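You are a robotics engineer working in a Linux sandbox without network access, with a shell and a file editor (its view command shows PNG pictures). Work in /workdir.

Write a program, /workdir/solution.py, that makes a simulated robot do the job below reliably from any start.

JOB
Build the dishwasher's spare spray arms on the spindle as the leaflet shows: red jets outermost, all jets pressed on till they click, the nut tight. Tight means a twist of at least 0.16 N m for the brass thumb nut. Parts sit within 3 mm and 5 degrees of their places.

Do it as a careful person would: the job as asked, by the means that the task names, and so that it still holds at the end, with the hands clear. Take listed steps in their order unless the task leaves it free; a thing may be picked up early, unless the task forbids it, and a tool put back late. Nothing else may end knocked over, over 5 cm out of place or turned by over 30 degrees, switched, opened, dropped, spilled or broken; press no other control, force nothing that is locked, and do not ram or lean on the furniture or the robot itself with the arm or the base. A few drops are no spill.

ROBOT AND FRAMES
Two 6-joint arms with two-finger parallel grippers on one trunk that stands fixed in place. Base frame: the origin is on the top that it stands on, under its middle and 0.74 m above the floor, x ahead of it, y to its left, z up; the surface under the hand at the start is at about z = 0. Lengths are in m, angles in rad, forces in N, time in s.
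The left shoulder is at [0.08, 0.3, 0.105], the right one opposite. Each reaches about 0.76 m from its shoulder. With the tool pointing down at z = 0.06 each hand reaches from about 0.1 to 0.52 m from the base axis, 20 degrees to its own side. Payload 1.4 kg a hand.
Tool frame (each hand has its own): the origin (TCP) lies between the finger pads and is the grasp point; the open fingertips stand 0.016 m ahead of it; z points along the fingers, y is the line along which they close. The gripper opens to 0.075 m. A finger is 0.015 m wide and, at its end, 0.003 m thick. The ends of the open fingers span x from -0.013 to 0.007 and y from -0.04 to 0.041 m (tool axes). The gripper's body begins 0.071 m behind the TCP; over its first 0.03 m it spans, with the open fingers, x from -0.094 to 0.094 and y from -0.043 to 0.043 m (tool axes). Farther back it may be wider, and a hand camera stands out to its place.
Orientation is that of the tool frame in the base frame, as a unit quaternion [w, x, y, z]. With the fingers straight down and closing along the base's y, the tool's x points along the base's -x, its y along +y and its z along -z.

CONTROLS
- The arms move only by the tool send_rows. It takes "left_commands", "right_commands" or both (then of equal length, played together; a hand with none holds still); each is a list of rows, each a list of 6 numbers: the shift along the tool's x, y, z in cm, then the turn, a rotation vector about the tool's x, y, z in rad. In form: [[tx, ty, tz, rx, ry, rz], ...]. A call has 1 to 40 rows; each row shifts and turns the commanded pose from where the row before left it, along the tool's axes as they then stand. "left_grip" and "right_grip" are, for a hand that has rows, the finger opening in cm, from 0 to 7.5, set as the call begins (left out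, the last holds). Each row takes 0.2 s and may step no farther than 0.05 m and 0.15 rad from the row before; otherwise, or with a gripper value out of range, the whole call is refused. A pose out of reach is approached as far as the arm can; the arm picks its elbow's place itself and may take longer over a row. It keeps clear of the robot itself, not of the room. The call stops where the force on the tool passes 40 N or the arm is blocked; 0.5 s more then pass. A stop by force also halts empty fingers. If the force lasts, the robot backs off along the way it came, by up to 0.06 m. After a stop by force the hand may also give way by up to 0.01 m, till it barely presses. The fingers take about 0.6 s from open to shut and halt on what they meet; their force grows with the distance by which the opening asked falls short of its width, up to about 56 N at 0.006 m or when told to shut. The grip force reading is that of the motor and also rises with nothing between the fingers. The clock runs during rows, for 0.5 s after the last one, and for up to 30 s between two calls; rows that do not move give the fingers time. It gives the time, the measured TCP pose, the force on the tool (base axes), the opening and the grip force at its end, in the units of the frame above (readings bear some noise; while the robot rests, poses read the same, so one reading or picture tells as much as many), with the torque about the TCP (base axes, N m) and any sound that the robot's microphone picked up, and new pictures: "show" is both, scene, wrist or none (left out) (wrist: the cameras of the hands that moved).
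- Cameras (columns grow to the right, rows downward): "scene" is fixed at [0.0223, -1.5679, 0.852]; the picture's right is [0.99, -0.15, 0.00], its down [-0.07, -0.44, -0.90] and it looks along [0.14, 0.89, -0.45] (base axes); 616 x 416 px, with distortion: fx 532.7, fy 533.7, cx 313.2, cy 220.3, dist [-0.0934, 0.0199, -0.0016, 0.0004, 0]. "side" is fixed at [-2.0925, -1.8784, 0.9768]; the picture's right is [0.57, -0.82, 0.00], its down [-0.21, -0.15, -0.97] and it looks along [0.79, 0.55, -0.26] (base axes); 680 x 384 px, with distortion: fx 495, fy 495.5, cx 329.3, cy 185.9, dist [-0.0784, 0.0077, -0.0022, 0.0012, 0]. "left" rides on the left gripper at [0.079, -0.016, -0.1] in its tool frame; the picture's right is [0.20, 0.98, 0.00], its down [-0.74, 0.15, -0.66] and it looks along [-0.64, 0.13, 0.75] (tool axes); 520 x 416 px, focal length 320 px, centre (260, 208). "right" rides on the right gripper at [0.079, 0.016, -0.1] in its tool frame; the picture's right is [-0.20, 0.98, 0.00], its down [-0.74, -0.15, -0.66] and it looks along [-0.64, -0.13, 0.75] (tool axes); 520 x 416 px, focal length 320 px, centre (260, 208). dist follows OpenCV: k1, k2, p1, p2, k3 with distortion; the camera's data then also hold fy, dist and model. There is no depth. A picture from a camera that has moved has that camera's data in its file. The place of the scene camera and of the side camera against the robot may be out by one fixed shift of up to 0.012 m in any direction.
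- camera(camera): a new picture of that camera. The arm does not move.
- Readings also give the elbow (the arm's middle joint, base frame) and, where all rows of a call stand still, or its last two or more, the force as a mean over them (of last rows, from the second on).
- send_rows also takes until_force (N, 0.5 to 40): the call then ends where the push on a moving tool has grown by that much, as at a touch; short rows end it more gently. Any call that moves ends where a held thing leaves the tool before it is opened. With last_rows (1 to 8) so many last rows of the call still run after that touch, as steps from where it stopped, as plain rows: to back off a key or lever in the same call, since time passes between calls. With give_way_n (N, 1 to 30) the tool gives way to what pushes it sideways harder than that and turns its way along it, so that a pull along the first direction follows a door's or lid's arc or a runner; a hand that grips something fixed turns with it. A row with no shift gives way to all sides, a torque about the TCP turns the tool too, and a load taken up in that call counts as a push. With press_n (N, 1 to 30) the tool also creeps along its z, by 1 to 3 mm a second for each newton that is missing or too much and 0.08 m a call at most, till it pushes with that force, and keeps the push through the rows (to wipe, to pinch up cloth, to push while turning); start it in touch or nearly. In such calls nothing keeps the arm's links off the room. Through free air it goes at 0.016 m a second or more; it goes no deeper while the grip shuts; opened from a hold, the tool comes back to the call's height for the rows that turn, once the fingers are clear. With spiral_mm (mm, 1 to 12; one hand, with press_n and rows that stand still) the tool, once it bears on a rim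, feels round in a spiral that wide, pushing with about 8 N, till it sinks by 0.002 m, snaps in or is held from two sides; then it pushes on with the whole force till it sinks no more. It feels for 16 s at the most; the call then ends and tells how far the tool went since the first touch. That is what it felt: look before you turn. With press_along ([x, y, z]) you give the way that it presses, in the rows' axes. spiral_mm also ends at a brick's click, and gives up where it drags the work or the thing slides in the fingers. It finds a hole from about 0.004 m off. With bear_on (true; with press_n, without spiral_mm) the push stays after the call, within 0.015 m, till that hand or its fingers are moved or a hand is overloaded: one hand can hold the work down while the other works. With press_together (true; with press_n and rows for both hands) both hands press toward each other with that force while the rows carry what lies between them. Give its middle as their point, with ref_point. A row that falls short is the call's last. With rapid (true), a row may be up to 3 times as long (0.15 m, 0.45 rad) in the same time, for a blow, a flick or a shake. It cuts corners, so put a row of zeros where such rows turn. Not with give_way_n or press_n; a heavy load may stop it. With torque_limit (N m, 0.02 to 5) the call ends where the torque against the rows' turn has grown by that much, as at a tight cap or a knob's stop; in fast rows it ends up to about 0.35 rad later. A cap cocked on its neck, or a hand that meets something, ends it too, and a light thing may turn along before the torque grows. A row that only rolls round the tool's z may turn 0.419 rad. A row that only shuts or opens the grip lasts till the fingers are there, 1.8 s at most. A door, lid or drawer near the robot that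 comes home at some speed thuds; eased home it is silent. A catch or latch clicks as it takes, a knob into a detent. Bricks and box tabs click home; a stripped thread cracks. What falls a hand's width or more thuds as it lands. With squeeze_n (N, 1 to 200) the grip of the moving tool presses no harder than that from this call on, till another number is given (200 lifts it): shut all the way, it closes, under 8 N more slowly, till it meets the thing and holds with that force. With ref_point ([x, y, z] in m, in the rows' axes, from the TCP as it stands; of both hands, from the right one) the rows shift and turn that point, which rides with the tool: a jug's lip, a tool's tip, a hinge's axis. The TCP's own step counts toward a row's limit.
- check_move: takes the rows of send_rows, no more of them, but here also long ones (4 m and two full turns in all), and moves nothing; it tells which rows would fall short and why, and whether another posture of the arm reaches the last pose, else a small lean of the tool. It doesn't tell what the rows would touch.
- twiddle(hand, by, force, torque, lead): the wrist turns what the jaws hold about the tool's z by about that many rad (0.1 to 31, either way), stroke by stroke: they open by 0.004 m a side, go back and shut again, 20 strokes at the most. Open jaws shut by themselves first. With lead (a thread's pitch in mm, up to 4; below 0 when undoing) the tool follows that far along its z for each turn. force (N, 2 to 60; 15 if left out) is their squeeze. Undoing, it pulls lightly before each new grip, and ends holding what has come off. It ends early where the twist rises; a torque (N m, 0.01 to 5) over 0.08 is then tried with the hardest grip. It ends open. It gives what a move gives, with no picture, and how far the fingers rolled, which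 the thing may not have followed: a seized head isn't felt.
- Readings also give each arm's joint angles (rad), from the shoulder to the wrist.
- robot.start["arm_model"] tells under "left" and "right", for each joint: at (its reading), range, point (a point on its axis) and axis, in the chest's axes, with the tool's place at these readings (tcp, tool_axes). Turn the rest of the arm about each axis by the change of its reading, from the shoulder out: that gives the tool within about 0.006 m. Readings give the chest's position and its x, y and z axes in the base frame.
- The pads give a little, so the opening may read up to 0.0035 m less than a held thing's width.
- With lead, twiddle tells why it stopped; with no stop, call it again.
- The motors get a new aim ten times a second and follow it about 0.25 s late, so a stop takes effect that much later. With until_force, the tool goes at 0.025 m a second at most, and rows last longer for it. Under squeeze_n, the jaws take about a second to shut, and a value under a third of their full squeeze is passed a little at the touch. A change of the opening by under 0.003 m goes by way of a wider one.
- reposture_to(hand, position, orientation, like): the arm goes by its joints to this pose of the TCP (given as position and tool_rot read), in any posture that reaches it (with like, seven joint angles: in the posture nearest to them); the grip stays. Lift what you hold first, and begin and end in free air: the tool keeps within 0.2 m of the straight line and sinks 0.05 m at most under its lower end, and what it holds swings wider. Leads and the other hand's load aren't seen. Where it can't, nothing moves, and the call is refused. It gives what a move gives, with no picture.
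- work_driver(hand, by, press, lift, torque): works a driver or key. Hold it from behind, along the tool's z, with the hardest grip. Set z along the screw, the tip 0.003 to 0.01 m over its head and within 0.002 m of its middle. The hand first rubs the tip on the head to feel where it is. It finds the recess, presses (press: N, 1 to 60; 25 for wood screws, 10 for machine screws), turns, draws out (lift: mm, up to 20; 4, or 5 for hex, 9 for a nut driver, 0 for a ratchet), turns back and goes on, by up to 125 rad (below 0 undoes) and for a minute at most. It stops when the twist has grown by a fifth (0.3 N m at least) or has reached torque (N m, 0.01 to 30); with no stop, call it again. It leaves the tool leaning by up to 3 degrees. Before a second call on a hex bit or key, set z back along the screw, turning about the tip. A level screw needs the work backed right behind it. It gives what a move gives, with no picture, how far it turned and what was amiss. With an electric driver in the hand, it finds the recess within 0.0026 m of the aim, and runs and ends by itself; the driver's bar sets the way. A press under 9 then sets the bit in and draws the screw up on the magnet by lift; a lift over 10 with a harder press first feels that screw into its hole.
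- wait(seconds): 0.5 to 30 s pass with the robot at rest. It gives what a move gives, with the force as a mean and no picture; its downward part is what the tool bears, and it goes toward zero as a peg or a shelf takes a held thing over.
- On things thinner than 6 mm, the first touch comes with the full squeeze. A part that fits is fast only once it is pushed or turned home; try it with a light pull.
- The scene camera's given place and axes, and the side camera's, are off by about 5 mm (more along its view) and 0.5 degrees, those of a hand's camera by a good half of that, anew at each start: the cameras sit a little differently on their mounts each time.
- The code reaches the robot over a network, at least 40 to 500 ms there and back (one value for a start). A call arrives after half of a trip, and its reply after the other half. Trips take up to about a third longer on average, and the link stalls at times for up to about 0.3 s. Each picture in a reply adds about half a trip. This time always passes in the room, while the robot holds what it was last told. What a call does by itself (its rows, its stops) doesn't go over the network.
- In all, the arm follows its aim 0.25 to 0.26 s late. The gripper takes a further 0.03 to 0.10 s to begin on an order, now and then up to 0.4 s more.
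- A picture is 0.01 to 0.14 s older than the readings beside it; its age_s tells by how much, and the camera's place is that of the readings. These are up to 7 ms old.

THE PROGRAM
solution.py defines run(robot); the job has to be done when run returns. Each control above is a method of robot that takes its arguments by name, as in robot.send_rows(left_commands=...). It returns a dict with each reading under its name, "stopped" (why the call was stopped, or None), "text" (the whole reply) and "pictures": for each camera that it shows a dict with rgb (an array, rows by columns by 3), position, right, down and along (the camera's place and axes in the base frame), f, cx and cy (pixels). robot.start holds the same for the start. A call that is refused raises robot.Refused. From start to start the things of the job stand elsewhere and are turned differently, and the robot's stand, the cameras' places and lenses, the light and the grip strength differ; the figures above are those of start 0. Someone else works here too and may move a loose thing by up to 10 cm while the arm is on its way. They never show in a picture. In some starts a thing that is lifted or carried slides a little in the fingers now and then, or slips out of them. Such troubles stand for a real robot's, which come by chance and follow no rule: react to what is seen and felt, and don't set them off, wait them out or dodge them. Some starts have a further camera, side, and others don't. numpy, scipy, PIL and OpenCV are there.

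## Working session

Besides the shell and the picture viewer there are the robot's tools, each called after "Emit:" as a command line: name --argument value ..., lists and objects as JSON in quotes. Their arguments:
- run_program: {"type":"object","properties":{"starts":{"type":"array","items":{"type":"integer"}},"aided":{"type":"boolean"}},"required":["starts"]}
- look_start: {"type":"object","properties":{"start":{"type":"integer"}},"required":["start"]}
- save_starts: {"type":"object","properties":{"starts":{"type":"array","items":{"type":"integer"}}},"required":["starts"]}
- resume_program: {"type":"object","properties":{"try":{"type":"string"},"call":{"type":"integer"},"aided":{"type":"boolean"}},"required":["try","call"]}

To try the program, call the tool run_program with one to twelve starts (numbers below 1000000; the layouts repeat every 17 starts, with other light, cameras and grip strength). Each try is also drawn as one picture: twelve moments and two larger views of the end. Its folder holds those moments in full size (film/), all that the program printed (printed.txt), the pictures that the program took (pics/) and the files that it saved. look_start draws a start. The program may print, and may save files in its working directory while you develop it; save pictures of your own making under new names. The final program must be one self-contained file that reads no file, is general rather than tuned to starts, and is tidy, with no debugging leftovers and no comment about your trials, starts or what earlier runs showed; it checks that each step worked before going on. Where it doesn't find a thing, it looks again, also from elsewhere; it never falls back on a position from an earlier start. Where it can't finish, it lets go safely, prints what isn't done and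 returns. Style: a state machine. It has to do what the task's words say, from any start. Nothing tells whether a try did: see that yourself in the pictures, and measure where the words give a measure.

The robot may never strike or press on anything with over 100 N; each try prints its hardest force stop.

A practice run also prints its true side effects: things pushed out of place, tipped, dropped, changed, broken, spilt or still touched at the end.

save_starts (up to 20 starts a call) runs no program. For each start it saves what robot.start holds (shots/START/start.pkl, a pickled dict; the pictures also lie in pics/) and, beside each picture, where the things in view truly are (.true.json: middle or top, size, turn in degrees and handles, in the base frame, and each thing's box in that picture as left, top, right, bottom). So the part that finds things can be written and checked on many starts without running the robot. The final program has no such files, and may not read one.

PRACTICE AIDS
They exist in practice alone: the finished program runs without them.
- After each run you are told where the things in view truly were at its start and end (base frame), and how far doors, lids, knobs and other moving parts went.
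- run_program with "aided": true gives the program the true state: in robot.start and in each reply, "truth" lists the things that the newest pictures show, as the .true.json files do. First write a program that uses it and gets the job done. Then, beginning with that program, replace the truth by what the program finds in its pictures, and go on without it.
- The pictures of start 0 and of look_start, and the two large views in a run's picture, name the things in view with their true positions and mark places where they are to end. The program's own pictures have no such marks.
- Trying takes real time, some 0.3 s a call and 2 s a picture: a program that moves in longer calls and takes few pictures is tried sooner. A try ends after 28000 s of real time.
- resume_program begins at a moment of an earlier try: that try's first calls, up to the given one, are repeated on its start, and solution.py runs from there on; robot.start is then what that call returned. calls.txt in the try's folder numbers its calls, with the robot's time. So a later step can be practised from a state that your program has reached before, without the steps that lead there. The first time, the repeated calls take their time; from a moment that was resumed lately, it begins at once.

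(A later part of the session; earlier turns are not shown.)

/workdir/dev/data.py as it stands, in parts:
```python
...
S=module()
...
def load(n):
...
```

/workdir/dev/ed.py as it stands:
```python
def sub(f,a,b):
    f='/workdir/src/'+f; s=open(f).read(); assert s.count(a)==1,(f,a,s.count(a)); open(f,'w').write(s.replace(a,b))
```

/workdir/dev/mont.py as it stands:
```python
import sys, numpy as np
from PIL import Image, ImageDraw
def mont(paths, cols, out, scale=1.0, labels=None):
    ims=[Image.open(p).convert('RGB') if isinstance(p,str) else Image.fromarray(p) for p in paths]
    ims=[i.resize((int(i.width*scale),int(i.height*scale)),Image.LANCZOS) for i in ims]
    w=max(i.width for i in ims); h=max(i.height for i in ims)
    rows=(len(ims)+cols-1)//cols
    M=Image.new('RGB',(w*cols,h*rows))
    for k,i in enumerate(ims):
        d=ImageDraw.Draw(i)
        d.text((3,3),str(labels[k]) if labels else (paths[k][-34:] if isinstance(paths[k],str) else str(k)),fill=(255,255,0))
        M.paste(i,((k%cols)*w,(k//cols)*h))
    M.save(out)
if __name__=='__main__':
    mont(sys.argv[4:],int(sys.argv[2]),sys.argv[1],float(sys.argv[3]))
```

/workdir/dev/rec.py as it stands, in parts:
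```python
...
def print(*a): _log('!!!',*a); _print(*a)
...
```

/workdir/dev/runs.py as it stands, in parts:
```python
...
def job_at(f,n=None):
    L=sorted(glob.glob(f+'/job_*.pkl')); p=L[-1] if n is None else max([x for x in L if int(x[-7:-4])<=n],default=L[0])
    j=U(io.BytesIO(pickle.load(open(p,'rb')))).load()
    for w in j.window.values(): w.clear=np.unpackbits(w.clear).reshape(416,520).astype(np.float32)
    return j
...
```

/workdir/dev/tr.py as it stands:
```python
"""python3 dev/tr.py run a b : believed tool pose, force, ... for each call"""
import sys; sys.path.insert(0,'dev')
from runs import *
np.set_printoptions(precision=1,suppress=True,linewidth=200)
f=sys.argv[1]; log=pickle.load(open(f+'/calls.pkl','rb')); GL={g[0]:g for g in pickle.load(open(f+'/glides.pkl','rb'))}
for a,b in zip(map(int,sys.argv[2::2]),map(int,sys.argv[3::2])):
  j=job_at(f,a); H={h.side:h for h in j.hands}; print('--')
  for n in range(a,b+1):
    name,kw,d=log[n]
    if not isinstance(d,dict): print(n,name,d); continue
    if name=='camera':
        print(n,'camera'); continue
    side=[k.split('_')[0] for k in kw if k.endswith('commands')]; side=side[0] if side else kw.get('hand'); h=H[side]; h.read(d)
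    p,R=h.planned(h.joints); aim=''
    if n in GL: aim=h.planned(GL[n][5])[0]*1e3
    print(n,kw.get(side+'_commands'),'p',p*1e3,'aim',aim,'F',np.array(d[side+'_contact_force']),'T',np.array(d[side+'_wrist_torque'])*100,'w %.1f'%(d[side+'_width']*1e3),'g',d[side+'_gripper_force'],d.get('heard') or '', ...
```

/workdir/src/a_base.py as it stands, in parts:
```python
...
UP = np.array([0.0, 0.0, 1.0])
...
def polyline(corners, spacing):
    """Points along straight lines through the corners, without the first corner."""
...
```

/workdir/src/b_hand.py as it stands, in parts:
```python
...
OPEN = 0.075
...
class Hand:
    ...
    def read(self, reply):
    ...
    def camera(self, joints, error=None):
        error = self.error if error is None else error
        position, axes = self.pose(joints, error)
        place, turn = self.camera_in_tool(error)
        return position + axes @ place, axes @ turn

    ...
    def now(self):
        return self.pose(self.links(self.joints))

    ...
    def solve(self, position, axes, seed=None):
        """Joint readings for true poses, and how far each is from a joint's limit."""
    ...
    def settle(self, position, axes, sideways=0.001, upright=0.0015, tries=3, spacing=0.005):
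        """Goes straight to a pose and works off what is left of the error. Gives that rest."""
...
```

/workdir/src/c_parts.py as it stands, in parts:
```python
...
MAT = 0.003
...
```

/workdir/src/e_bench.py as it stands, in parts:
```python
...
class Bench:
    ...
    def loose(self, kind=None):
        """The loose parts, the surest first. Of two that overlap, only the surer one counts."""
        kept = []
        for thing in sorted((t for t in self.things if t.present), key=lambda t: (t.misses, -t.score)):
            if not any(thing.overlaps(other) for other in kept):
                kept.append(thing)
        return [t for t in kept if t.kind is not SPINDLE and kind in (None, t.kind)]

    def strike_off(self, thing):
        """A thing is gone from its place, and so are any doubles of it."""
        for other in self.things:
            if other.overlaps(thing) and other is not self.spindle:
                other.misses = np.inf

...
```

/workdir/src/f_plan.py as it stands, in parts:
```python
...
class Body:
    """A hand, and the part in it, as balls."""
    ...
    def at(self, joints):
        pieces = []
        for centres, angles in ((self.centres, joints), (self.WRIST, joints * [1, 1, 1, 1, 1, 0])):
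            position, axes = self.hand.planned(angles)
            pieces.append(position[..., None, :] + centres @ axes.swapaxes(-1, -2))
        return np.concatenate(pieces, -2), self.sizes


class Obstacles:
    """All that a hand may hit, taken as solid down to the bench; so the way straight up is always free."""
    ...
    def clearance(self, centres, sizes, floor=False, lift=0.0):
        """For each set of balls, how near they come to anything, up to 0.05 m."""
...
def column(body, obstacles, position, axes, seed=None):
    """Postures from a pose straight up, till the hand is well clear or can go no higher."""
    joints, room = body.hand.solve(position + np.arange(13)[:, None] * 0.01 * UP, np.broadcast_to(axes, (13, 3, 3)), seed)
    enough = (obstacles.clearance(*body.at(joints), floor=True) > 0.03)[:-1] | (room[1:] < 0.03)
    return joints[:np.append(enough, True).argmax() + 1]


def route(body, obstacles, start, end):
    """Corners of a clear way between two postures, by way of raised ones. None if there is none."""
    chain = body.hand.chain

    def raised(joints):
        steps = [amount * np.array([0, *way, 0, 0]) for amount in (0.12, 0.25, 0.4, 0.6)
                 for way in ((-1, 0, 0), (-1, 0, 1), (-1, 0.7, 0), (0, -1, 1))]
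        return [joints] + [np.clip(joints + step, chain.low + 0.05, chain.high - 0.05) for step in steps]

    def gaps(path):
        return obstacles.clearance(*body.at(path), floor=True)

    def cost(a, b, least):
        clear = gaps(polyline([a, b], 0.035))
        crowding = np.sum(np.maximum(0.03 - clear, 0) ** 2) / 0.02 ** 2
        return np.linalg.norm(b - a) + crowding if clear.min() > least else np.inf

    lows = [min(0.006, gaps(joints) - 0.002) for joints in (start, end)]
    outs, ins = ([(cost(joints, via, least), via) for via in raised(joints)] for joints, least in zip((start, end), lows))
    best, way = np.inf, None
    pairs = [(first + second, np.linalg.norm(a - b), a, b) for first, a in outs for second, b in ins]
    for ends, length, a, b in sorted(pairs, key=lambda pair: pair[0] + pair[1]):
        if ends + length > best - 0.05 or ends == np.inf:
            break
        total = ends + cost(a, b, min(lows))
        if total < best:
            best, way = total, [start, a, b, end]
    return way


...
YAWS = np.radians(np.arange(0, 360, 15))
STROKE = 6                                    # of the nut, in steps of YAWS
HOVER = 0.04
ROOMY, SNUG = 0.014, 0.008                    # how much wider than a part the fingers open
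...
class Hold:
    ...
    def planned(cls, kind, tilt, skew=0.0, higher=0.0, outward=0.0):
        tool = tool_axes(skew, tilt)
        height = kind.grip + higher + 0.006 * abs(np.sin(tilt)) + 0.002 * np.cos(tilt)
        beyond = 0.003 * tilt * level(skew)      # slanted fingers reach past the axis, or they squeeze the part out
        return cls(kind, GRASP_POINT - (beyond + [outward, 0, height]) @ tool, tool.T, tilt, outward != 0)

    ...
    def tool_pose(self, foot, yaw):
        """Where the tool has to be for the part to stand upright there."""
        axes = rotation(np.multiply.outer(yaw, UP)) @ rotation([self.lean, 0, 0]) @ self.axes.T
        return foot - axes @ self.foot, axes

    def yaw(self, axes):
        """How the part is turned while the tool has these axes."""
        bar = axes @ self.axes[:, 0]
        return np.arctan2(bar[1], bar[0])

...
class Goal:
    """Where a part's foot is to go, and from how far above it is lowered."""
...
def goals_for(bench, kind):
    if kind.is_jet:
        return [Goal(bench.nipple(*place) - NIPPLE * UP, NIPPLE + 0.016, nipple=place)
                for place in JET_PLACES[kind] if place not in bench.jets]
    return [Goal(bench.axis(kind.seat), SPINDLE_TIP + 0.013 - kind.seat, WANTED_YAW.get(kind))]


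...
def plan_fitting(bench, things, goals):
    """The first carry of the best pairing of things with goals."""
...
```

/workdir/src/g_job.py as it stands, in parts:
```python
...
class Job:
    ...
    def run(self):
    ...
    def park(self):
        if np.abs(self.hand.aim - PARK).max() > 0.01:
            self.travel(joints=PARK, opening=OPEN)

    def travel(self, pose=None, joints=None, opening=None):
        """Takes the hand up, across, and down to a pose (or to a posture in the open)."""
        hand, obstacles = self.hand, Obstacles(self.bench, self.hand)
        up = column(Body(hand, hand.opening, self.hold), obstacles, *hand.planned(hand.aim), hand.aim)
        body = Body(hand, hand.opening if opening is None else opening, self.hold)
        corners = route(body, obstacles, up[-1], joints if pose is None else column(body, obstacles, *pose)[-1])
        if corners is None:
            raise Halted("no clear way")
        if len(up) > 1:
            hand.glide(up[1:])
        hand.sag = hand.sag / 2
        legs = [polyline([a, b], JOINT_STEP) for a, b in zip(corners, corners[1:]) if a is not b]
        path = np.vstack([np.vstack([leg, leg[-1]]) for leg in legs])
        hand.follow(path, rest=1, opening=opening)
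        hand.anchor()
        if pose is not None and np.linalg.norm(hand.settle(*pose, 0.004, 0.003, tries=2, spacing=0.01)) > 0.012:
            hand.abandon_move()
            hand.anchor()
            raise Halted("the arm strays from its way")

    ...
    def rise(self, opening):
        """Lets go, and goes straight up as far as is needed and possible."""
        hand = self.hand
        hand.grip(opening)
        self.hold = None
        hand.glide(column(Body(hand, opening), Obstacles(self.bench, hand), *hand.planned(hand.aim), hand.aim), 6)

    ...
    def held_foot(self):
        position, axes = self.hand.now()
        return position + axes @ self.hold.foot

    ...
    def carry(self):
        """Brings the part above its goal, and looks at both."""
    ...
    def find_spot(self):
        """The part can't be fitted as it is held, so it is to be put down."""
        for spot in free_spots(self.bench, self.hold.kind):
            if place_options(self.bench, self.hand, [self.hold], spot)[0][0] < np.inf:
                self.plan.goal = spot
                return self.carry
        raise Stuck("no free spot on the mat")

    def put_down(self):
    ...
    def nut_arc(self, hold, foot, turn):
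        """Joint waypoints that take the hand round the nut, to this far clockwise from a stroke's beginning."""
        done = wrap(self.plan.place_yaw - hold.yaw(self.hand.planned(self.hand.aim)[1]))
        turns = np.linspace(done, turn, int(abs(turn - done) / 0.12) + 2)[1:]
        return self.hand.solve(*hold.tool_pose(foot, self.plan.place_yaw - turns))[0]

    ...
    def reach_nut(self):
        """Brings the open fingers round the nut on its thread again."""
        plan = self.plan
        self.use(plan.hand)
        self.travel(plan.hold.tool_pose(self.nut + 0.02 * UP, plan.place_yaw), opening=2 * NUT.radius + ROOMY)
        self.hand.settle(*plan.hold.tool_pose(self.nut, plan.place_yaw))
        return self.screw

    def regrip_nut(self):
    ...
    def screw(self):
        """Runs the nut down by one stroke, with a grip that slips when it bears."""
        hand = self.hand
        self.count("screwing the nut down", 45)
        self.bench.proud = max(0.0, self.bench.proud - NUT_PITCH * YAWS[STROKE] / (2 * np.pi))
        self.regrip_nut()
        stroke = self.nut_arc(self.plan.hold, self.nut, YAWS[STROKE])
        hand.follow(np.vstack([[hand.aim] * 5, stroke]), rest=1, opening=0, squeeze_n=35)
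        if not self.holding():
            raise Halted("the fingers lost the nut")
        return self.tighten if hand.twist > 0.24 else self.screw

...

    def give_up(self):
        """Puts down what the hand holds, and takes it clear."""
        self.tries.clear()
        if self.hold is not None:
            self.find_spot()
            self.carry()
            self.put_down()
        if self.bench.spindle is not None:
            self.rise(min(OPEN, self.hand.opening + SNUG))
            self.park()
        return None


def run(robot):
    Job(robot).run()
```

View /workdir/runs/033_start54/film.png

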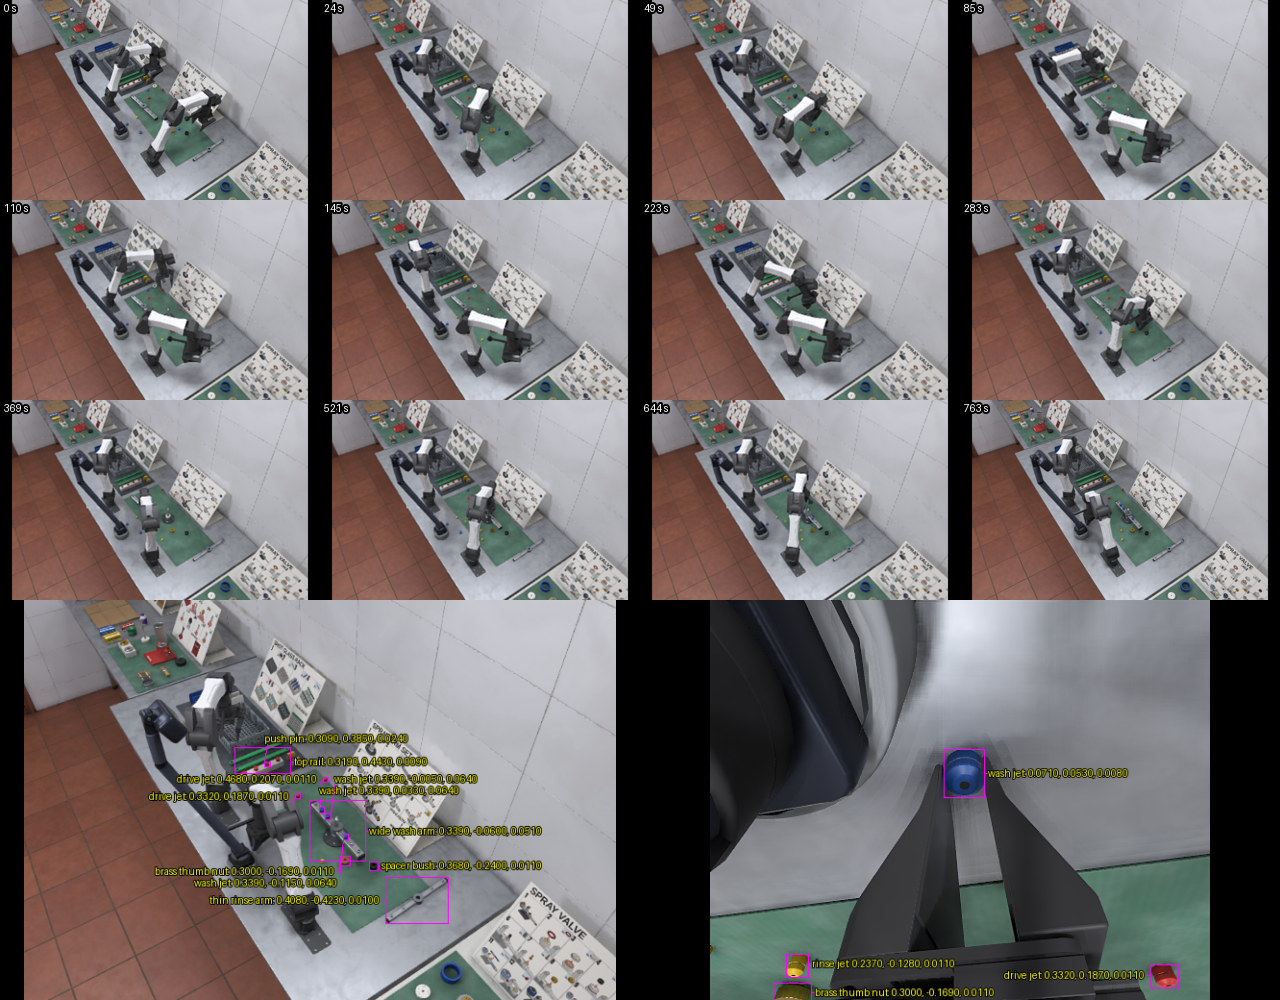

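```bash
cd /workdir; cat dev/data.py | head -30; cat > /tmp/r.py <<'EOF'
import sys; sys.path.insert(0,'dev')
from runs import *
np.set_printoptions(precision=3,suppress=True,linewidth=200)
j=job_at('runs/033_start54'); B=j.bench
kind=S.BLUE; p=S.plan_fitting(B,B.loose(kind)[:1],S.goals_for(B,kind)); h=p.hand; print(p.cost,h.side,p.pick_yaw,p.hold.tilt)
ob=S.Obstacles(B,h,p.thing); B.strike_off(p.thing); body=S.Body(h,.017,p.hold)
pose=p.hold.tool_pose(p.thing.foot,p.pick_yaw); q=h.solve(*pose)[0]
up=S.column(body,ob,*pose,q); print(up, ob.clearance(*body.at(up),floor=True))
end=S.column(body,ob,*p.hold.tool_pose(p.goal.foot+p.goal.hover*S.UP,p.place_yaw))[-1]; print(end)
path=S.polyline([up[-1],end],.1); print(ob.clearance(*body.at(path),floor=True))
print(S.route(body,ob,up[-1],end))
c,s=body.at(up[-1]); print(h.planned(up[-1])[0], h.camera(up[-1])[0])
d=np.array([ob.clearance(c[i:i+1],s[i:i+1]) for i in range(len(c))]); print(c[d.argmin()],d.min())
EOF
python3 /tmp/r.py; python3 dev/tr.py runs/033_start58 690 740 | cut -c1-200
```

```text
import sys,glob,pickle,os,importlib.util
os.environ.setdefault('OMP_NUM_THREADS','1')
sys.path.insert(0,'dev')
import numpy as np,cv2
from mont import mont
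np.set_printoptions(precision=2,suppress=True,linewidth=220)
def module():
    src=''.join(open(f).read() for f in sorted(glob.glob('src/*.py'))); name=f'/tmp/sol_{os.getpid()}.py'; open(name,'w').write(src)
    spec=importlib.util.spec_from_file_location('sol',name); m=importlib.util.module_from_spec(spec); sys.modules['sol']=m; spec.loader.exec_module(m); return m
S=module()
KIND={'slide ring':'ring','wide wash arm':'wide','spacer bush':'bush','thin rinse arm':'thin','brass thumb nut':'nut','wash jet':'blue','drive jet':'red','rinse jet':'yellow'}
class Fake:
    class Refused(Exception): pass
    def __init__(s,st): s.start=st
def folder(n): return (glob.glob(f'runs/023_start{n}')+glob.glob(f'runs/024_start{n}'))[0]
def truth(n):
    log=pickle.load(open(folder(n%17)+'/calls.pkl','rb')); T={}
    for _,_,d in log:
        for t in d.get('truth',[]):
            k=[k for k in T if k[0]==t['name'] and np.hypot(k[1]-t['centre'][0],k[2]-t['centre'][1])<.012]
            if k: del T[k[0]]
            T[(t['name'],*t['centre'][:2])]=t
    T=list(T.values()); tag=[t for t in T if t['name']=='push pin']; y=tag[0]['centre'][1]-.385; X={'rack tag':.474,'top rail':.369,'spray face':.269,'shot glass rack':.369}; x=[t['centre'][0]-X[t['name']] for t in T if t['name'] in X][0]
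    out=[(KIND[t['name']],np.array(t['centre'][:2]+[t['foot_top_z'][1]]),np.radians(t['yaw']),t['tilt']) for t in T if t['name'] in KIND]
    return out+[('spindle',np.array([.3887+x,-.0602+y,.009]),0,0)]
def load(n):
    f=folder(n); log=pickle.load(open(f+'/calls.pkl','rb')); sh=pickle.load(open(f+'/shots.pkl','rb')); fake=Fake(log[0][2])
    H={s:S.Hand(fake,s) for s in('right','left')}; P=sorted(p for p in glob.glob(f+'/pics/*.png') if '/000_' not in p); assert len(P)==len(sh)
    shots=[]
    for p,(side,q,w,k,_) in zip(P,sh):
0.883697736085557 right 0.0 0.0
[[1.442 0.376 1.766 0.961 1.58  1.487]
 [1.442 0.364 1.741 0.998 1.58  1.486]
 [1.441 0.353 1.715 1.035 1.58  1.486]
 [1.441 0.344 1.688 1.073 1.58  1.485]
 [1.44  0.335 1.658 1.11  1.58  1.485]
 [1.44  0.328 1.627 1.148 1.58  1.484]
 [1.439 0.323 1.594 1.186 1.58  1.484]
 [1.439 0.319 1.56  1.225 1.58  1.483]
 [1.438 0.316 1.524 1.264 1.58  1.483]
 [1.437 0.315 1.485 1.303 1.58  1.482]
 [1.437 0.316 1.445 1.343 1.58  1.482]
 [1.436 0.318 1.403 1.383 1.58  1.481]
 [1.436 0.322 1.358 1.424 1.58  1.481]] [-0.006  0.004  0.014  0.02   0.02   0.02   0.02   0.02   0.02   0.02   0.02   0.02   0.02 ]
[ 0.618  0.228  1.576  1.314  1.587 -0.909]
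[ 0.009 -0.    -0.007 -0.008 -0.003  0.007  0.02   0.034  0.05   0.05   0.05   0.05   0.05   0.05   0.05   0.05   0.05   0.047  0.041  0.037  0.035  0.033  0.03   0.029  0.029  0.032]
None
[0.071 0.052 0.14 ] [-0.008  0.066  0.24 ]
[-0.018  0.071  0.252] 0.020255385
--
690 18 p [383.6  36.3 123.1] aim  F [-2.   7.1 -3.3] T [ -5.   3. -12.] w 45.3 g 0.1  
691 20 p [388.4  44.8 123.3] aim  F [-5.7  1.1 -4.8] T [-15.   7.  13.] w 30.6 g 33.1  
692 18 p [384.2  37.4 123.8] aim  F [-4.4  7.  -2.4] T [-10.   3.  -6.] w 45.7 g 0.1  
693 20 p [388.9  43.9 123.6] aim  F [-4.9  1.6 -4.4] T [-12.   2.  18.] w 30.7 g 33.5  
694 18 p [383.9  36.  123.2] aim  F [-3.5  6.2 -3.1] T [-10.   2.  -5.] w 45.7 g 0.1  
695 20 p [395.   42.4 131.4] aim  F [ 3.7 -1.4  2.9] T [  4.   2. -10.] w 5.4 g 0.1  stopped in row 20 (left hand): the held thing left the tool;
696 4 p [395.4  41.4 131.1] aim  F [ 2.6 -1.4  2.1] T [  6.   9. -10.] w 45.2 g 0.1  
697 12 p [396.2  41.1 157.5] aim [395.   42.5 161.4] F [ 3.  -1.6  0.3] T [-3. -2. -1.] w 45.2 g 0.0  
698 camera
699 19 p [384.4  35.6 156.9] aim  F [ 0.9 -0.1 -0.2] T [-9.  8. -7.] w 45.2 g 0.2  
700 None p [384.4  35.6 157.1] aim  F [1.1 0.1 0.2] T [-9.  8. -2.] w 45.2 g 0.1  
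701 17 p [383.3  37.8 136. ] aim [384.4  37.  141.1] F [-1.2  1.1 -2.4] T [-5. -1.  2.] w 45.2 g 0.1  
702 15 p [382.8  36.  138. ] aim [384.4  37.  141.1] F [-1.7  3.2 -3.8] T [-11.   2.  -3.] w 45.2 g 0.0  
703 19 p [384.1  35.8 120.7] aim [384.4  37.  121.1] F [-0.3  1.5 -2.5] T [-14.   2.   0.] w 45.2 g 0.0  
704 15 p [385.3  36.7 122.7] aim [384.4  37.  121.1] F [ 0.9 -0.9 -1. ] T [-2.  4. -1.] w 45.2 g 0.0  
705 5 p [381.2  40.1 119.6] aim  F [ 3.9 -6.4  1.5] T [ 2.  9. -5.] w 45.2 g 0.0  
706 16 p [386.8  35.8 127.9] aim [384.4  37.  121.1] F [ 1.4 -1.8  1.6] T [-8.  9.  0.] w 45.2 g 0.0  
707 15 p [383.8  38.6 122.4] aim [384.4  37.  121.1] F [-0.1  0.9 -0.6] T [-7.  4.  2.] w 45.2 g 0.3  
708 20 p [391.2  43.4 131. ] aim  F [-0.8  0.8 -0.5] T [ 1. -1. -9.] w 4.9 g 0.1  stopped in row 16 (left hand): the held thing left the tool;
709 4 p [393.1  44.6 131.9] aim  F [-0.7  3.  -1.7] T [ -1.   1. -10.] w 45.0 g 0.1  
710 12 p [394.9  41.8 160.9] aim [391.2  43.4 161. ] F [ 2.8 -3.1  1.8] T [ 0.  2. -5.] w 45.0 g 0.1  
711 camera
712 16 p [386.8  34.7 162.5] aim  F [-0.4  1.9 -0.9] T [-8.  4. -5.] w 45.0 g 0.0  
713 None p [384.7  37.2 155.4] aim  F [ 4.3 -6.1  3.3] T [2. 4. 5.] w 45.0 g 0.2  
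714 17 p [383.9  37.2 134.9] aim [384.4  37.  141.1] F [ 0.7 -0.3 -0.8] T [ 3.  0. -1.] w 45.0 g 0.1  
715 15 p [383.6  37.2 140.6] aim [384.4  37.  141.1] F [ 0.1  2.2 -3.1] T [-1. -2. -2.] w 45.0 g 0.0  
716 19 p [383.8  37.  120.8] aim [384.4  37.  121.1] F [-1.2  2.2 -2.4] T [-4. -3.  3.] w 45.0 g 0.0  
717 5 p [381.5  36.7 117.5] aim  F [ 4.7 -5.8  2.4] T [ 4. 12. -3.] w 45.0 g 0.0  
718 15 p [384.1  34.6 126.1] aim [384.4  37.  121.1] F [-1.  2. -1.] T [-8.  0.  1.] w 45.0 g 0.0  
719 15 p [383.4  36.6 124.4] aim [384.4  37.  121.1] F [ 0.  -1.2  1.4] T [-6.  4.  2.] w 45.0 g 0.0  
720 15 p [384.9  38.3 120.6] aim [384.4  37.  121.1] F [-2.   3.9 -1.5] T [-9.  3.  0.] w 45.0 g 0.1  
721 20 p [391.6  40.6 131. ] aim  F [-3.6  4.3 -3. ] T [-3. -5. -3.] w 4.6 g 0.0  stopped in row 16 (left hand): the held thing left the tool;
722 4 p [393.6  40.9 132.7] aim  F [-3.   4.4 -2.8] T [-5. -2. -7.] w 44.6 g 0.2  
723 12 p [394.6  39.4 158.9] aim [391.5  40.6 161. ] F [-0.6  1.7 -1.8] T [-1. -2. -3.] w 44.6 g 0.1  
724 camera
725 15 p [386.   36.2 161.4] aim  F [-2.6  5.1 -4.1] T [ -6.   2. -11.] w 44.6 g 0.0  
726 None p [384.8  37.3 157.1] aim  F [ 3.3 -3.7  1.7] T [-4.  7.  4.] w 44.6 g 0.2  
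727 17 p [383.4  36.3 136. ] aim [384.4  37.  141.1] F [-0.8  0.6 -2.5] T [-4. -1. -2.] w 44.6 g 0.1  
728 15 p [383.1  37.  139.9] aim [384.4  37.  141.1] F [ 0.5 -0.1 -0.7] T [-7.  9. -5.] w 44.6 g 0.0  
729 19 p [384.   37.6 119.4] aim [384.4  37.  121. ] F [-1.1  1.  -1.9] T [-6.  6. -1.] w 44.6 g 0.0  
730 15 p [386.   38.4 121.7] aim [384.4  37.  121.1] F [-2.4  2.  -2.1] T [-8. -2.  0.] w 44.6 g 0.1  
731 15 p [384.7  36.5 124.1] aim [384.4  37.  121.1] F [ 1.1 -2.2  2. ] T [ 8.  5. -1.] w 44.6 g 0.0  
732 5 p [384.   36.2 122.8] aim  F [ 3.4 -3.1  2.7] T [ 7. 16. -6.] w 44.6 g 0.1  
733 20 p [389.4  43.  116.6] aim  F [-5.3  1.3 -5.7] T [-1. -7. 48.] w 30.9 g 34.0  
734 18 p [383.2  36.  119.8] aim  F [-4.2  7.1 -3.5] T [-11.   4.  -8.] w 45.0 g 0.1  
735 6 p [383.1  36.  119.6] aim  F [-4.   6.9  0.6] T [-25. -11. -17.] w 30.9 g 58.8  
736 3 p [384.7  38.2 121.2] aim  F [ 2.3 -8.9  2.2] T [41. 26. 83.] w 31.0 g 59.3  
737 4 p [384.8  39.1 121.7] aim  F [ 3.2 -5.9  1.5] T [ 6. -4.  6.] w 45.2 g 0.1  
738 13 p [383.7  37.1 167. ] aim [384.2  37.3 161.1] F [-0.8  2.9 -1.9] T [ 0. -1.  0.] w 45.2 g 0.0  
739 camera
740 21 p [196.2 440.8 171.9] aim  F [0.7 0.4 0.3] T [4. 5. 9.] w 74.9 g 0.0  
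```

```bash
cd /workdir; grep -B7 -A16 "held thing left" runs/033_start33/log.txt runs/033_start51/log.txt -h | cut -c1-230 | grep -v '^--$' | head -110; grep -B10 -A25 "has shifted" runs/033_start55/log.txt | cut -c1-230
```

```text
      look #85 spindle [] arms [] new []
    true-believed [-0.4 -1.8  0.6] tilt 0 yaw -131.0
#85 t=173 cpu=32 GRASP
      settle #86 z 31 miss [-1.4 -0.1  2.5] sag [-1. 10. -2. -1.  5.  6.]
      settle #87 z 22 miss [-0.4 -1.   0. ] sag [-3.  9. -1. -1.  5.  5.]
      held #89 shift [ 0.2 -0.3  0.3] foot [ 2.3 -0.3 19.2] w 32.2 true-believed [-0.4 -0.6  0.3] tilt 0 yaw -132.0
#89 t=184 cpu=32 CARRY
      #91 HEARD None STOP stopped in row 2 (left hand): the held thing left the tool; the commanded pose is now the measured one
!!! stopped: stopped in row 2 (left hand): the held thing left the tool; the commanded pose is now the measured one
#91 t=188 cpu=32 RECOVER
!!! the slide ring has slipped from the fingers
      look #94 spindle [] arms [] new [('slide ring', array([457.1,  19.3,  12. ]))]
#94 t=192 cpu=32 CHOOSE
   plan slide ring left cost 1.0 tilt 0.30 open 48 at [457.1  19.3  12. ] yaw 0 -> [389.4  41.7  29. ] 
#94 t=192 cpu=33 FETCH
      settle #98 z 62 miss [-0.4  0.  -0.2] sag [-1. -3.  4. -5. -2. -1.]
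      look #99 spindle [] arms [] new []
    true-believed [-0.7 -0.7  0.5] tilt 0 yaw -138.0
#99 t=200 cpu=33 CHOOSE
   plan slide ring left cost 1.0 tilt 0.30 open 48 at [456.7  18.7  12. ] yaw 0 -> [389.4  41.6  29. ] 
#99 t=200 cpu=34 FETCH
      settle #102 z 62 miss [ 0.1  0.6 -1. ] sag [-0. -4.  5. -5. -3. -0.]
      look #103 spindle [] arms [] new []
    true-believed [-0.7 -0.5  0.5] tilt 0 yaw -138.0
#103 t=208 cpu=34 GRASP
      look #384 spindle [] arms [] new []
    true-believed [-1.1 -1.5  0.2] tilt 0 yaw -87.0
#384 t=1045 cpu=86 GRASP
      settle #385 z 42 miss [ 0.6 -0.3  1.5] sag [ 1.  9. -2. -1.  3. -2.]
      settle #386 z 24 miss [ 0.4  0.5 -0.7] sag [ 2. 10. -5.  2.  2. -3.]
      held #388 shift [ 0.8 -0.3  1. ] foot [ 6.3 -0.3 24.3] w 31.0 true-believed [0.1 0.  1.2] tilt 0 yaw -87.0
#388 t=1057 cpu=86 CARRY
      #390 HEARD None STOP stopped in row 1 (left hand): the held thing left the tool; the commanded pose is now the measured one
!!! stopped: stopped in row 1 (left hand): the held thing left the tool; the commanded pose is now the measured one
#390 t=1060 cpu=86 RECOVER
!!! the thin rinse arm has slipped from the fingers
      look #393 spindle [] arms [] new [('thin rinse arm', array([ 181.3, -150.1,   20. ]))]
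#393 t=1064 cpu=87 CHOOSE
   plan thin rinse arm right cost 0.6 tilt 0.45 open 46 at [ 181.3 -150.1   20. ] yaw 93 -> [389.9  40.9  80. ] 
#393 t=1064 cpu=88 FETCH
      settle #400 z 61 miss [ 1.4 -2.2 -0.4] sag [ 4.  1.  0. -2. -6.  1.]
      look #401 spindle [] arms [] new [('thin rinse arm', array([ 183.9, -155. ,   20. ]))]
    true-believed [ 0.7 -2.   0. ] tilt 0 yaw -87.0
#401 t=1091 cpu=89 GRASP
      settle #402 z 39 miss [ 0.1 -0.4 -0.4] sag [ 3. -3.  2. -3. -9. -2.]
      settle #403 z 21 miss [-0.7 -0.9 -0.9] sag [  3.  -4.   0.  -3. -10.  -4.]
      held #405 shift [ 1.3 -0.2  1.4] foot [ 5.3 -0.2 21.7] w 31.0 true-believed [-1.5 -0.3  2.3] tilt 0 yaw -87.0
#405 t=1103 cpu=89 CARRY
      settle #410 z 146 miss [-1.8  0.2 -3.7] sag [ -0. -21.  -5. -10.   5.   5.]
      look #411 spindle [(array([ 0.3, -1.1]), 0.84)] arms [('wide', 90.2, [(90.0, 0)])] new []
      look #140 spindle [] arms [] new []
    true-believed [-0.5  0.3  0. ] tilt 0 yaw 159.0
#140 t=383 cpu=48 GRASP
      settle #141 z 48 miss [-0.9  0.4  1.9] sag [-5.  1.  1. -6. -7. -6.]
      settle #145 z 28 miss [ 0.4 -0.2 -1. ] sag [-1. -5. -2.  1. -6. -4.]
      held #147 shift [-1.4 -0.7 -2.2] foot [ 0.1 -0.7 21.6] w 43.7 true-believed [-1.8  3.  -2.1] tilt 0 yaw 159.0
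#147 t=407 cpu=48 CARRY
      #148 HEARD None STOP stopped in row 7 (right hand): the held thing left the tool; the commanded pose is now the measured one
!!! stopped: stopped in row 7 (right hand): the held thing left the tool; the commanded pose is now the measured one
#148 t=411 cpu=49 RECOVER
!!! the wide wash arm has slipped from the fingers
      look #151 spindle [] arms [] new [('wide wash arm', array([214.7,   0.5,  29. ]))]
#151 t=416 cpu=49 CHOOSE
   plan wide wash arm right cost 0.5 tilt 0.15 open 58 at [214.7   0.5  29. ] yaw 340 -> [ 340.3 -110.7   38. ] 
#151 t=416 cpu=50 FETCH
      settle #156 z 68 miss [-2.7 -0.4 -2.9] sag [-2. -5. -2. -1.  4.  3.]
      look #157 spindle [] arms [] new []
    true-believed [-0.3  0.8  0. ] tilt 0 yaw 160.0
#157 t=436 cpu=51 GRASP
      settle #159 z 48 miss [-0.  -0.7 -0.8] sag [-4.  4. -4. -1.  3.  5.]
      settle #163 z 28 miss [ 0.6 -0.3 -1.7] sag [ 2. -5. -1.  3.  6.  3.]
      held #165 shift [-0.  -0.4 -0.2] foot [ 2.4 -0.4 22.7] w 43.7 true-believed [-1.4  0.9  0.3] tilt 0 yaw 160.0
#165 t=464 cpu=51 CARRY
      settle #170 z 147 miss [-0.  -0.2 -3.2] sag [ -3. -20.  -8.  -1.  -4.  -4.]
      look #171 spindle [(array([-0.5, -0.1]), 0.75)] arms [] new []
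      look #397 spindle [] arms [] new []
    true-believed [0.9 0.2 2.1] tilt 1 yaw -179.0
#397 t=1135 cpu=96 GRASP
      settle #398 z 42 miss [-0.3  0.3 -0.3] sag [-0. -4.  3. -6.  4. -2.]
      settle #399 z 24 miss [-0.4  0.2 -0.2] sag [-1. -1.  1. -5.  5. -2.]
      held #401 shift [ 0.  -0.5 -0.1] foot [ 5.3 -0.5 22.7] w 31.0 true-believed [0.5 0.6 1.7] tilt 1 yaw -179.0
#401 t=1147 cpu=96 CARRY
      settle #406 z 147 miss [ 0.3 -0.8 -4.5] sag [  3. -22.  -4.  -9.  10.   1.]
      look #407 spindle [] arms [('wide', 270.9, [(-90.0, 0)])] new []
      held #407 shift None foot [ 5.3 -0.5 22.7] w 30.7 true-believed [1.3 0.9 0.4] tilt 21 yaw 174.0
!!! the thin rinse arm has shifted in the fingers
#407 t=1164 cpu=97 FIND_SPOT
#407 t=1164 cpu=97 CARRY
      settle #412 z 66 miss [ 0.8 -3.5  3.9] sag [  2.   7.  -8. -20. -13.  -7.]
      look #413 spindle [] arms [] new []
      held #413 shift None foot [ 5.3 -0.5 22.7] w 30.7 true-believed [0.4 1.6 1.5] tilt 21 yaw -96.0
#413 t=1181 cpu=97 PUT_DOWN
      settle #415 z 26 miss [-1.1  3.8  1.8] sag [-0. 15. -6.  6.  1. -5.]
      look #418 spindle [] arms [] new [('thin rinse arm', array([235.1, 193.7,  23. ]))]
#418 t=1196 cpu=98 CHOOSE
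   plan thin rinse arm left cost 0.5 tilt 0.30 open 46 at [235.1 193.7  23. ] yaw 265 -> [388.5  39.5  80. ] 
#418 t=1196 cpu=99 FETCH
      settle #425 z 64 miss [-0.5 -0.2 -0.2] sag [-4. -2. -1. -0. -4. -5.]
      look #426 spindle [] arms [] new []
!!! the thin rinse arm isn't where it was
    true-believed [-0.1  3.3  0. ] tilt 0 yaw -95.0
#426 t=1223 cpu=100 CHOOSE
#426 t=1223 cpu=100 SEARCH
      look #430 spindle [] arms [] new [('thin rinse arm', array([235.7, 195.9,  23. ]))]
#430 t=1237 cpu=101 CHOOSE
   plan thin rinse arm left cost 0.5 tilt 0.30 open 46 at [235.7 195.9  23. ] yaw 265 -> [388.5  39.5  80. ] 
#430 t=1237 cpu=103 FETCH
      settle #434 z 64 miss [-1.4  2.1 -1.5] sag [ 2. -2. -3. -2. -3. -5.]
      look #435 spindle [] arms [] new []
    true-believed [-0.3 -0.5  0.1] tilt 0 yaw -95.0
#435 t=1256 cpu=104 GRASP
```

```bash
cd /workdir; grep -l "held thing left" runs/0[23]*/log.txt; grep -h "!!! " runs/02[6-9]*/log.txt runs/033*/log.txt | sort | uniq -c | sort -rn | head -50
```

```text
runs/025_start4/log.txt
runs/027_start21/log.txt
runs/027_start25/log.txt
runs/027_start29/log.txt
runs/029_start33/log.txt
runs/033_start33/log.txt
runs/033_start51/log.txt
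runs/033_start58/log.txt
     56 !!! the fingers didn't get the wide wash arm
     44 !!! the blue wash jet didn't click
     41 !!! the yellow rinse jet didn't click
     39 !!! done
     19 !!! stopped: a pose was out of reach
     12 !!! stopped: no clear way
     10 !!! the red drive jet didn't click
      9 !!! the thread didn't take the nut
      8 !!! the wide wash arm isn't where it was
      7 !!! the yellow rinse jet isn't where it was
      7 !!! the red drive jet isn't where it was
      7 !!! the blue wash jet isn't where it was
      6 !!! the slide ring doesn't slide down
      5 !!! the slide ring isn't where it was
      5 !!! stopped: the fingers lost the nut
      4 !!! the thin rinse arm isn't where it was
      3 !!! the thin rinse arm doesn't slide down
      3 !!! the fingers didn't get the brass thumb nut
      3 !!! the brass thumb nut isn't where it was
      3 !!! not done: yellow rinse jet, brass thumb nut, tightening the nut
      3 !!! not done: wide wash arm, blue wash jet, red drive jet, spacer bush, thin rinse arm, yellow rinse jet, brass thumb nut, tightening the nut
      2 !!! the thin rinse arm has shifted in the fingers
      2 !!! the spacer bush isn't where it was
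      2 !!! the spacer bush doesn't slide down
      2 !!! stopped: stopped in row 20 (left hand): the held thing left the tool; the commanded pose is now the measured one
      2 !!! stopped: stopped in row 16 (left hand): the held thing left the tool; the commanded pose is now the measured one
      2 !!! can't go on: too many tries at recovering
      2 !!! can't go on: no hand can get at the yellow rinse jet
      1 !!! the yellow rinse jet has slipped from the fingers
      1 !!! the yellow rinse jet has shifted in the fingers
      1 !!! the wide wash arm has slipped from the fingers
      1 !!! the wide wash arm doesn't slide down
      1 !!! the thin rinse arm has slipped from the fingers
      1 !!! the slide ring has slipped from the fingers
      1 !!! the fingers didn't get the yellow rinse jet
      1 !!! the fingers didn't get the slide ring
      1 !!! the fingers didn't get the blue wash jet
      1 !!! the brass thumb nut has slipped from the fingers
      1 !!! stopped: stopped in row 9 (left hand): the held thing left the tool; the commanded pose is now the measured one
      1 !!! stopped: stopped in row 7 (right hand): the held thing left the tool; the commanded pose is now the measured one
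      1 !!! stopped: stopped in row 7 (left hand): the force on the tool passed its limit at 40 N (the readings are from after the stop); the commanded pose is now the measured one
      1 !!! stopped: stopped in row 5 (left hand): the force on the tool passed its limit at 40 N (the readings are from after the stop); the commanded pose is now the measured one
      1 !!! stopped: stopped in row 20 (right hand): the held thing left the tool; the commanded pose is now the measured one
      1 !!! stopped: stopped in row 2 (left hand): the held thing left the tool; the commanded pose is now the measured one
      1 !!! stopped: stopped in row 1 (right hand): the held thing left the tool; the commanded pose is now the measured one
      1 !!! stopped: stopped in row 1 (left hand): the held thing left the tool; the commanded pose is now the measured one
      1 !!! not done: tightening the nut
      1 !!! not done: blue wash jet, red drive jet, spacer bush, thin rinse arm, yellow rinse jet, brass thumb nut, tightening the nut
      1 !!! can't go on: too many tries at the wide wash arm
      1 !!! can't go on: too many tries at screwing the nut down
```

```bash
cd /workdir; for r in 025_start4 027_start21 027_start25 027_start29 029_start33; do echo "=== $r"; grep -B5 -A7 "STOP.*held thing left" runs/$r/log.txt | cut -c1-200|head -30; done; grep -l "jet has s" runs/*/log.txt
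```

```text
=== 025_start4
      regrip #534 z 100.0 [0.  0.4 0.9] twist before [-0.27, 0.06, 0.07]
      regrip #536 z 100.0 [-1.  -0.8 -1.5] twist before [-0.14, -0.05, 0.12]
      regrip #538 z 100.0 [-0.5 -0.2 -0.2] twist before [-0.03, -0.05, 0.09]
      regrip #540 z 100.0 [1.1 0.4 0.7] twist before [-0.12, 0.05, 0.09]
      regrip #542 z 100.0 [0.1 0.5 0. ] twist before [0.06, 0.01, 0.16]
      #543 HEARD None STOP stopped in row 20 (right hand): the held thing left the tool; the commanded pose is now the measured one
!!! stopped: stopped in row 20 (right hand): the held thing left the tool; the commanded pose is now the measured one
#543 t=1917 cpu=134 RECOVER
      look #545 spindle [(array([ 0.9, -0.4]), 0.67)] arms [('thin', -1.0, [(0.0, 0)])] new []
#545 t=1922 cpu=135 CHOOSE
#545 t=1922 cpu=135 INSPECT
      look #547 spindle [(array([-1.3,  0.4]), 0.7)] arms [('wide', 269.2, [(-91.0, 0)]), ('thin', -0.6, [(0.0, 0)])] new []
!!! not done: tightening the nut
=== 027_start21
      regrip #636 z 99.2 [-0.8  0.1  1.5] twist before [-0.22, 0.05, 0.11] w 0.0304
      regrip #638 z 99.0 [ 0.7 -0.4  0.5] twist before [-0.23, 0.03, 0.1] w 0.0305
      regrip #640 z 99.0 [ 0.4 -0.   1.3] twist before [-0.23, 0.02, 0.08] w 0.0304
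      regrip #642 z 99.0 [-0.1  0.1  1.4] twist before [-0.11, 0.08, 0.17] w 0.0302
      regrip #644 z 99.0 [-0.4 -0.1  2.6] twist before [-0.2, 0.02, 0.15] w 0.0301
      #645 HEARD None STOP stopped in row 20 (right hand): the held thing left the tool; the commanded pose is now the measured one
!!! stopped: stopped in row 20 (right hand): the held thing left the tool; the commanded pose is now the measured one
#645 t=2087 cpu=135 RECOVER
      look #648 spindle [(array([-0. ,  0.8]), 0.67)] arms [('thin', -0.4, [(-1.0, 0)])] new []
#648 t=2092 cpu=136 CHOOSE
#648 t=2092 cpu=136 REACH_NUT
      settle #651 z 142 miss [0.2 1.6 2.9] sag [-3. -6.  6. -7.  8. 19.]
      settle #654 z 122 miss [-0.4 -0.8 -0.6] sag [ -3. -10.   4.  -9.  19.  20.]
=== 027_start25
#609 t=1705 cpu=125 GRASP
      settle #611 z 38 miss [-0.8  0.8 -1.3] sag [ -3. -19.  13. -13.  -1.  -6.]
      settle #614 z 25 miss [1.  0.3 3.2] sag [ -2.  -6.  20. -16.  -8.  -8.]
      held #616 shift [-0.6 -0.7 -0.8] foot [ 3.8 -0.7 24. ] w 11.9 true-believed [-0.  -0.   0.4] tilt 3 yaw 64.0
#616 t=1728 cpu=125 CARRY
      #618 HEARD None STOP stopped in row 1 (right hand): the held thing left the tool; the commanded pose is now the measured one
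!!! stopped: stopped in row 1 (right hand): the held thing left the tool; the commanded pose is now the measured one
#618 t=1731 cpu=125 RECOVER
!!! the yellow rinse jet has slipped from the fingers
      look #621 spindle [] arms [] new [('yellow rinse jet', array([469. , -44.7,  18. ]))]
#621 t=1736 cpu=126 CHOOSE
   plan yellow rinse jet right cost 0.9 tilt 0.45 open 28 at [202.8  75.5  15. ] yaw 60 -> [ 501.1 -166.2   92. ] 
#621 t=1736 cpu=127 FETCH
=== 027_start29
#452 t=1242 cpu=116 GRASP
      settle #453 z 38 miss [0.8 0.2 0.1] sag [ 12. -17.  10.  -4.  11.  11.]
      settle #454 z 26 miss [0.8 0.7 0.6] sag [ 15. -15.   9.  -2.  12.  12.]
      held #456 shift [ 0.1 -0.1  0.2] foot [ 5.6 -0.1 23.3] w 30.5 true-believed [-1.2 -0.   0.2] tilt 0 yaw 67.0
#456 t=1253 cpu=116 CARRY
      #458 HEARD thud STOP stopped in row 9 (left hand): the held thing left the tool; the commanded pose is now the measured one
!!! stopped: stopped in row 9 (left hand): the held thing left the tool; the commanded pose is now the measured one
#458 t=1259 cpu=117 RECOVER
!!! the brass thumb nut has slipped from the fingers
      look #461 spindle [(array([-1.1,  0.3]), 0.76)] arms [('wide', 268.4, [(-91.0, 0)]), ('thin', 1.7, [(-179.0, 0)])] new [('brass thumb nut', array([329.8, 237.8,  18. ]))]
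#461 t=1263 cpu=117 CHOOSE
   plan brass thumb nut left cost 0.7 tilt 0.45 open 45 at [329.8 237.8  18. ] yaw 0 -> [389.7 139.3 100. ] 
#461 t=1263 cpu=118 FETCH
=== 029_start33
      regrip #1019 z 99.4 [0.2 1.  4.3] twist before [-0.03, -0.05, 0.0] w 0.0452
      settle #1024 z 121 miss [-1.5  3.3 -0.8] sag [ 15.  25. -25.  23.  14.  25.]
      regrip #1024 z 99.4 [0.4 0.9 4.8] twist before [-0.06, -0.05, 0.0] w 0.0452
      settle #1029 z 121 miss [-1.3  1.6  0.2] sag [ 16.  25. -25.  24.  16.  25.]
      regrip #1029 z 99.4 [-0.1  2.6  3.7] twist before [0.04, 0.04, -0.01] w 0.0454
      #1030 HEARD None STOP stopped in row 20 (left hand): the held thing left the tool; the commanded pose is now the measured one
!!! stopped: stopped in row 20 (left hand): the held thing left the tool; the commanded pose is now the measured one
#1030 t=3192 cpu=210 RECOVER
#1032 t=3197 cpu=210 CHECK_STACK
      look #1033 spindle [(array([0.2, 1.4]), 0.65)] arms [('thin', 0.5, [(0.0, 0)]), ('wide', 91.5, [(-90.0, 0)])] new []
#1033 t=3197 cpu=210 CHOOSE
#1033 t=3197 cpu=210 REACH_NUT
      settle #1037 z 141 miss [ 0.9  0.4 -1.5] sag [  5. -13.  -4.  -1.   5.   4.]
runs/027_start25/log.txt
```

```bash
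cd /workdir; cat > /tmp/e3.py <<'EOF'
import sys; sys.path.insert(0,'dev')
from ed import sub
sub('f_plan.py','''def route(body, obstacles, start, end):
    """Corners of a clear way between two postures, by way of raised ones. None if there is none."""
    chain = body.hand.chain

    def raised(joints):
        steps = [amount * np.array([0, *way, 0, 0]) for amount in (0.12, 0.25, 0.4, 0.6)
                 for way in ((-1, 0, 0), (-1, 0, 1), (-1, 0.7, 0), (0, -1, 1))]
''','''def route(body, obstacles, start, end, rolls=(0.0,)):
    """Corners of a clear way between two postures, by way of raised and rolled ones. None if there is none."""
    chain = body.hand.chain

    def raised(joints):
        steps = [[0, *(amount * np.array(way)), 0, roll] for amount in (0.12, 0.25, 0.4, 0.6)
                 for way in ((-1, 0, 0), (-1, 0, 1), (-1, 0.7, 0), (0, -1, 1)) for roll in rolls]
''')
sub('g_job.py','''        corners = route(body, obstacles, up[-1], joints if pose is None else column(body, obstacles, *pose)[-1])
''','''        ends = up[-1], joints if pose is None else column(body, obstacles, *pose)[-1]
        corners = route(body, obstacles, *ends) or route(body, obstacles, *ends, rolls=(-1.6, -0.8, 0.0, 0.8, 1.6))
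''')
sub('g_job.py','''        self.hand.settle(*plan.hold.tool_pose(self.nut, plan.place_yaw))
        return self.screw
''','''        self.hand.settle(*plan.hold.tool_pose(self.nut, plan.place_yaw))
        return self.tighten
''')
sub('g_job.py','''        stroke = self.nut_arc(self.plan.hold, self.nut, YAWS[STROKE])
''','''        stroke = self.nut_arc(self.plan.hold, self.nut + min(self.lead[2], 0) * UP, YAWS[STROKE])
''')
old=open('src/g_job.py').read()
a=old.index('    def give_up(self):'); b=old.index('def run(robot):')
sub('g_job.py',old[a:b],'''    def give_up(self):
        """Puts down what the hand holds, on a free spot or else where it is, and takes the hand clear."""
        self.tries.clear()
        if self.hold is not None:
            with suppress(Halted, Stuck):
                self.find_spot()
                self.carry()
        if self.hold is not None:
            self.plan.goal = Goal(self.held_foot() * [1, 1, 0] + MAT * UP, HOVER, aside=True)
            self.plan.place_yaw = self.hold.yaw(self.hand.now()[1])
            self.put_down()
        if self.bench.spindle is not None:
            self.rise(min(OPEN, self.hand.opening + SNUG))
            self.park()
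        return None


''')
EOF
python3 /tmp/e3.py; cat >> /tmp/r.py <<'EOF'
import time; t=time.time(); w=S.route(body,ob,up[-1],end,(-1.6,-.8,0,.8,1.6)); print(np.array(w),time.time()-t, ob.clearance(*body.at(S.polyline(w,.1)),floor=True))
print(h.chain.low,h.chain.high)
log=pickle.load(open('runs/027_start29/calls.pkl','rb')); print([t for t in log[461][2]['truth'] if 'nut' in t['name'] or 'arm' in t['name']])
EOF
python3 /tmp/r.py | tail -12
```

```text
[ 0.618  0.228  1.576  1.314  1.587 -0.909]
[ 0.009 -0.    -0.007 -0.008 -0.003  0.007  0.02   0.034  0.05   0.05   0.05   0.05   0.05   0.05   0.05   0.05   0.05   0.047  0.041  0.037  0.035  0.033  0.03   0.029  0.029  0.032]
None
[0.071 0.052 0.14 ] [-0.008  0.066  0.24 ]
[-0.018  0.071  0.252] 0.020255385
[[ 1.436  0.322  1.358  1.424  1.58   1.481]
 [ 1.436  0.322  0.958  1.486  1.58   1.481]
 [ 0.618  0.228  1.176  1.486  1.587  0.691]
 [ 0.618  0.228  1.576  1.314  1.587 -0.909]] 1.74381685256958 [0.026 0.029 0.032 0.032 0.031 0.027 0.029 0.037 0.048 0.05  0.05  0.05  0.05  0.05  0.05  0.05  0.05  0.05  0.05  0.05  0.05  0.05  0.05  0.05  0.05  0.05  0.05  0.05  0.05  0.049 0.045 0.04  0.036
 0.032]
[-2.583 -1.536  0.5   -1.536  0.035 -2.059] [3.019 2.059 3.054 1.536 3.107 2.059]
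[{'name': 'wide wash arm', 'centre': [0.389, 0.14, 0.051], 'size': [0.304, 0.044, 0.026], 'yaw': -91.0, 'tilt': 0, 'foot_top_z': [0.038, 0.064]}, {'name': 'thin rinse arm', 'centre': [0.389, 0.14, 0.09], 'size': [0.264, 0.032, 0.02], 'yaw': -179.0, 'tilt': 0, 'foot_top_z': [0.08, 0.1]}, {'name': 'brass thumb nut', 'centre': [0.33, 0.24, 0.011], 'size': [0.032, 0.032, 0.015], 'yaw': -26.0, 'tilt': 180, 'foot_top_z': [0.003, 0.018]}]
```

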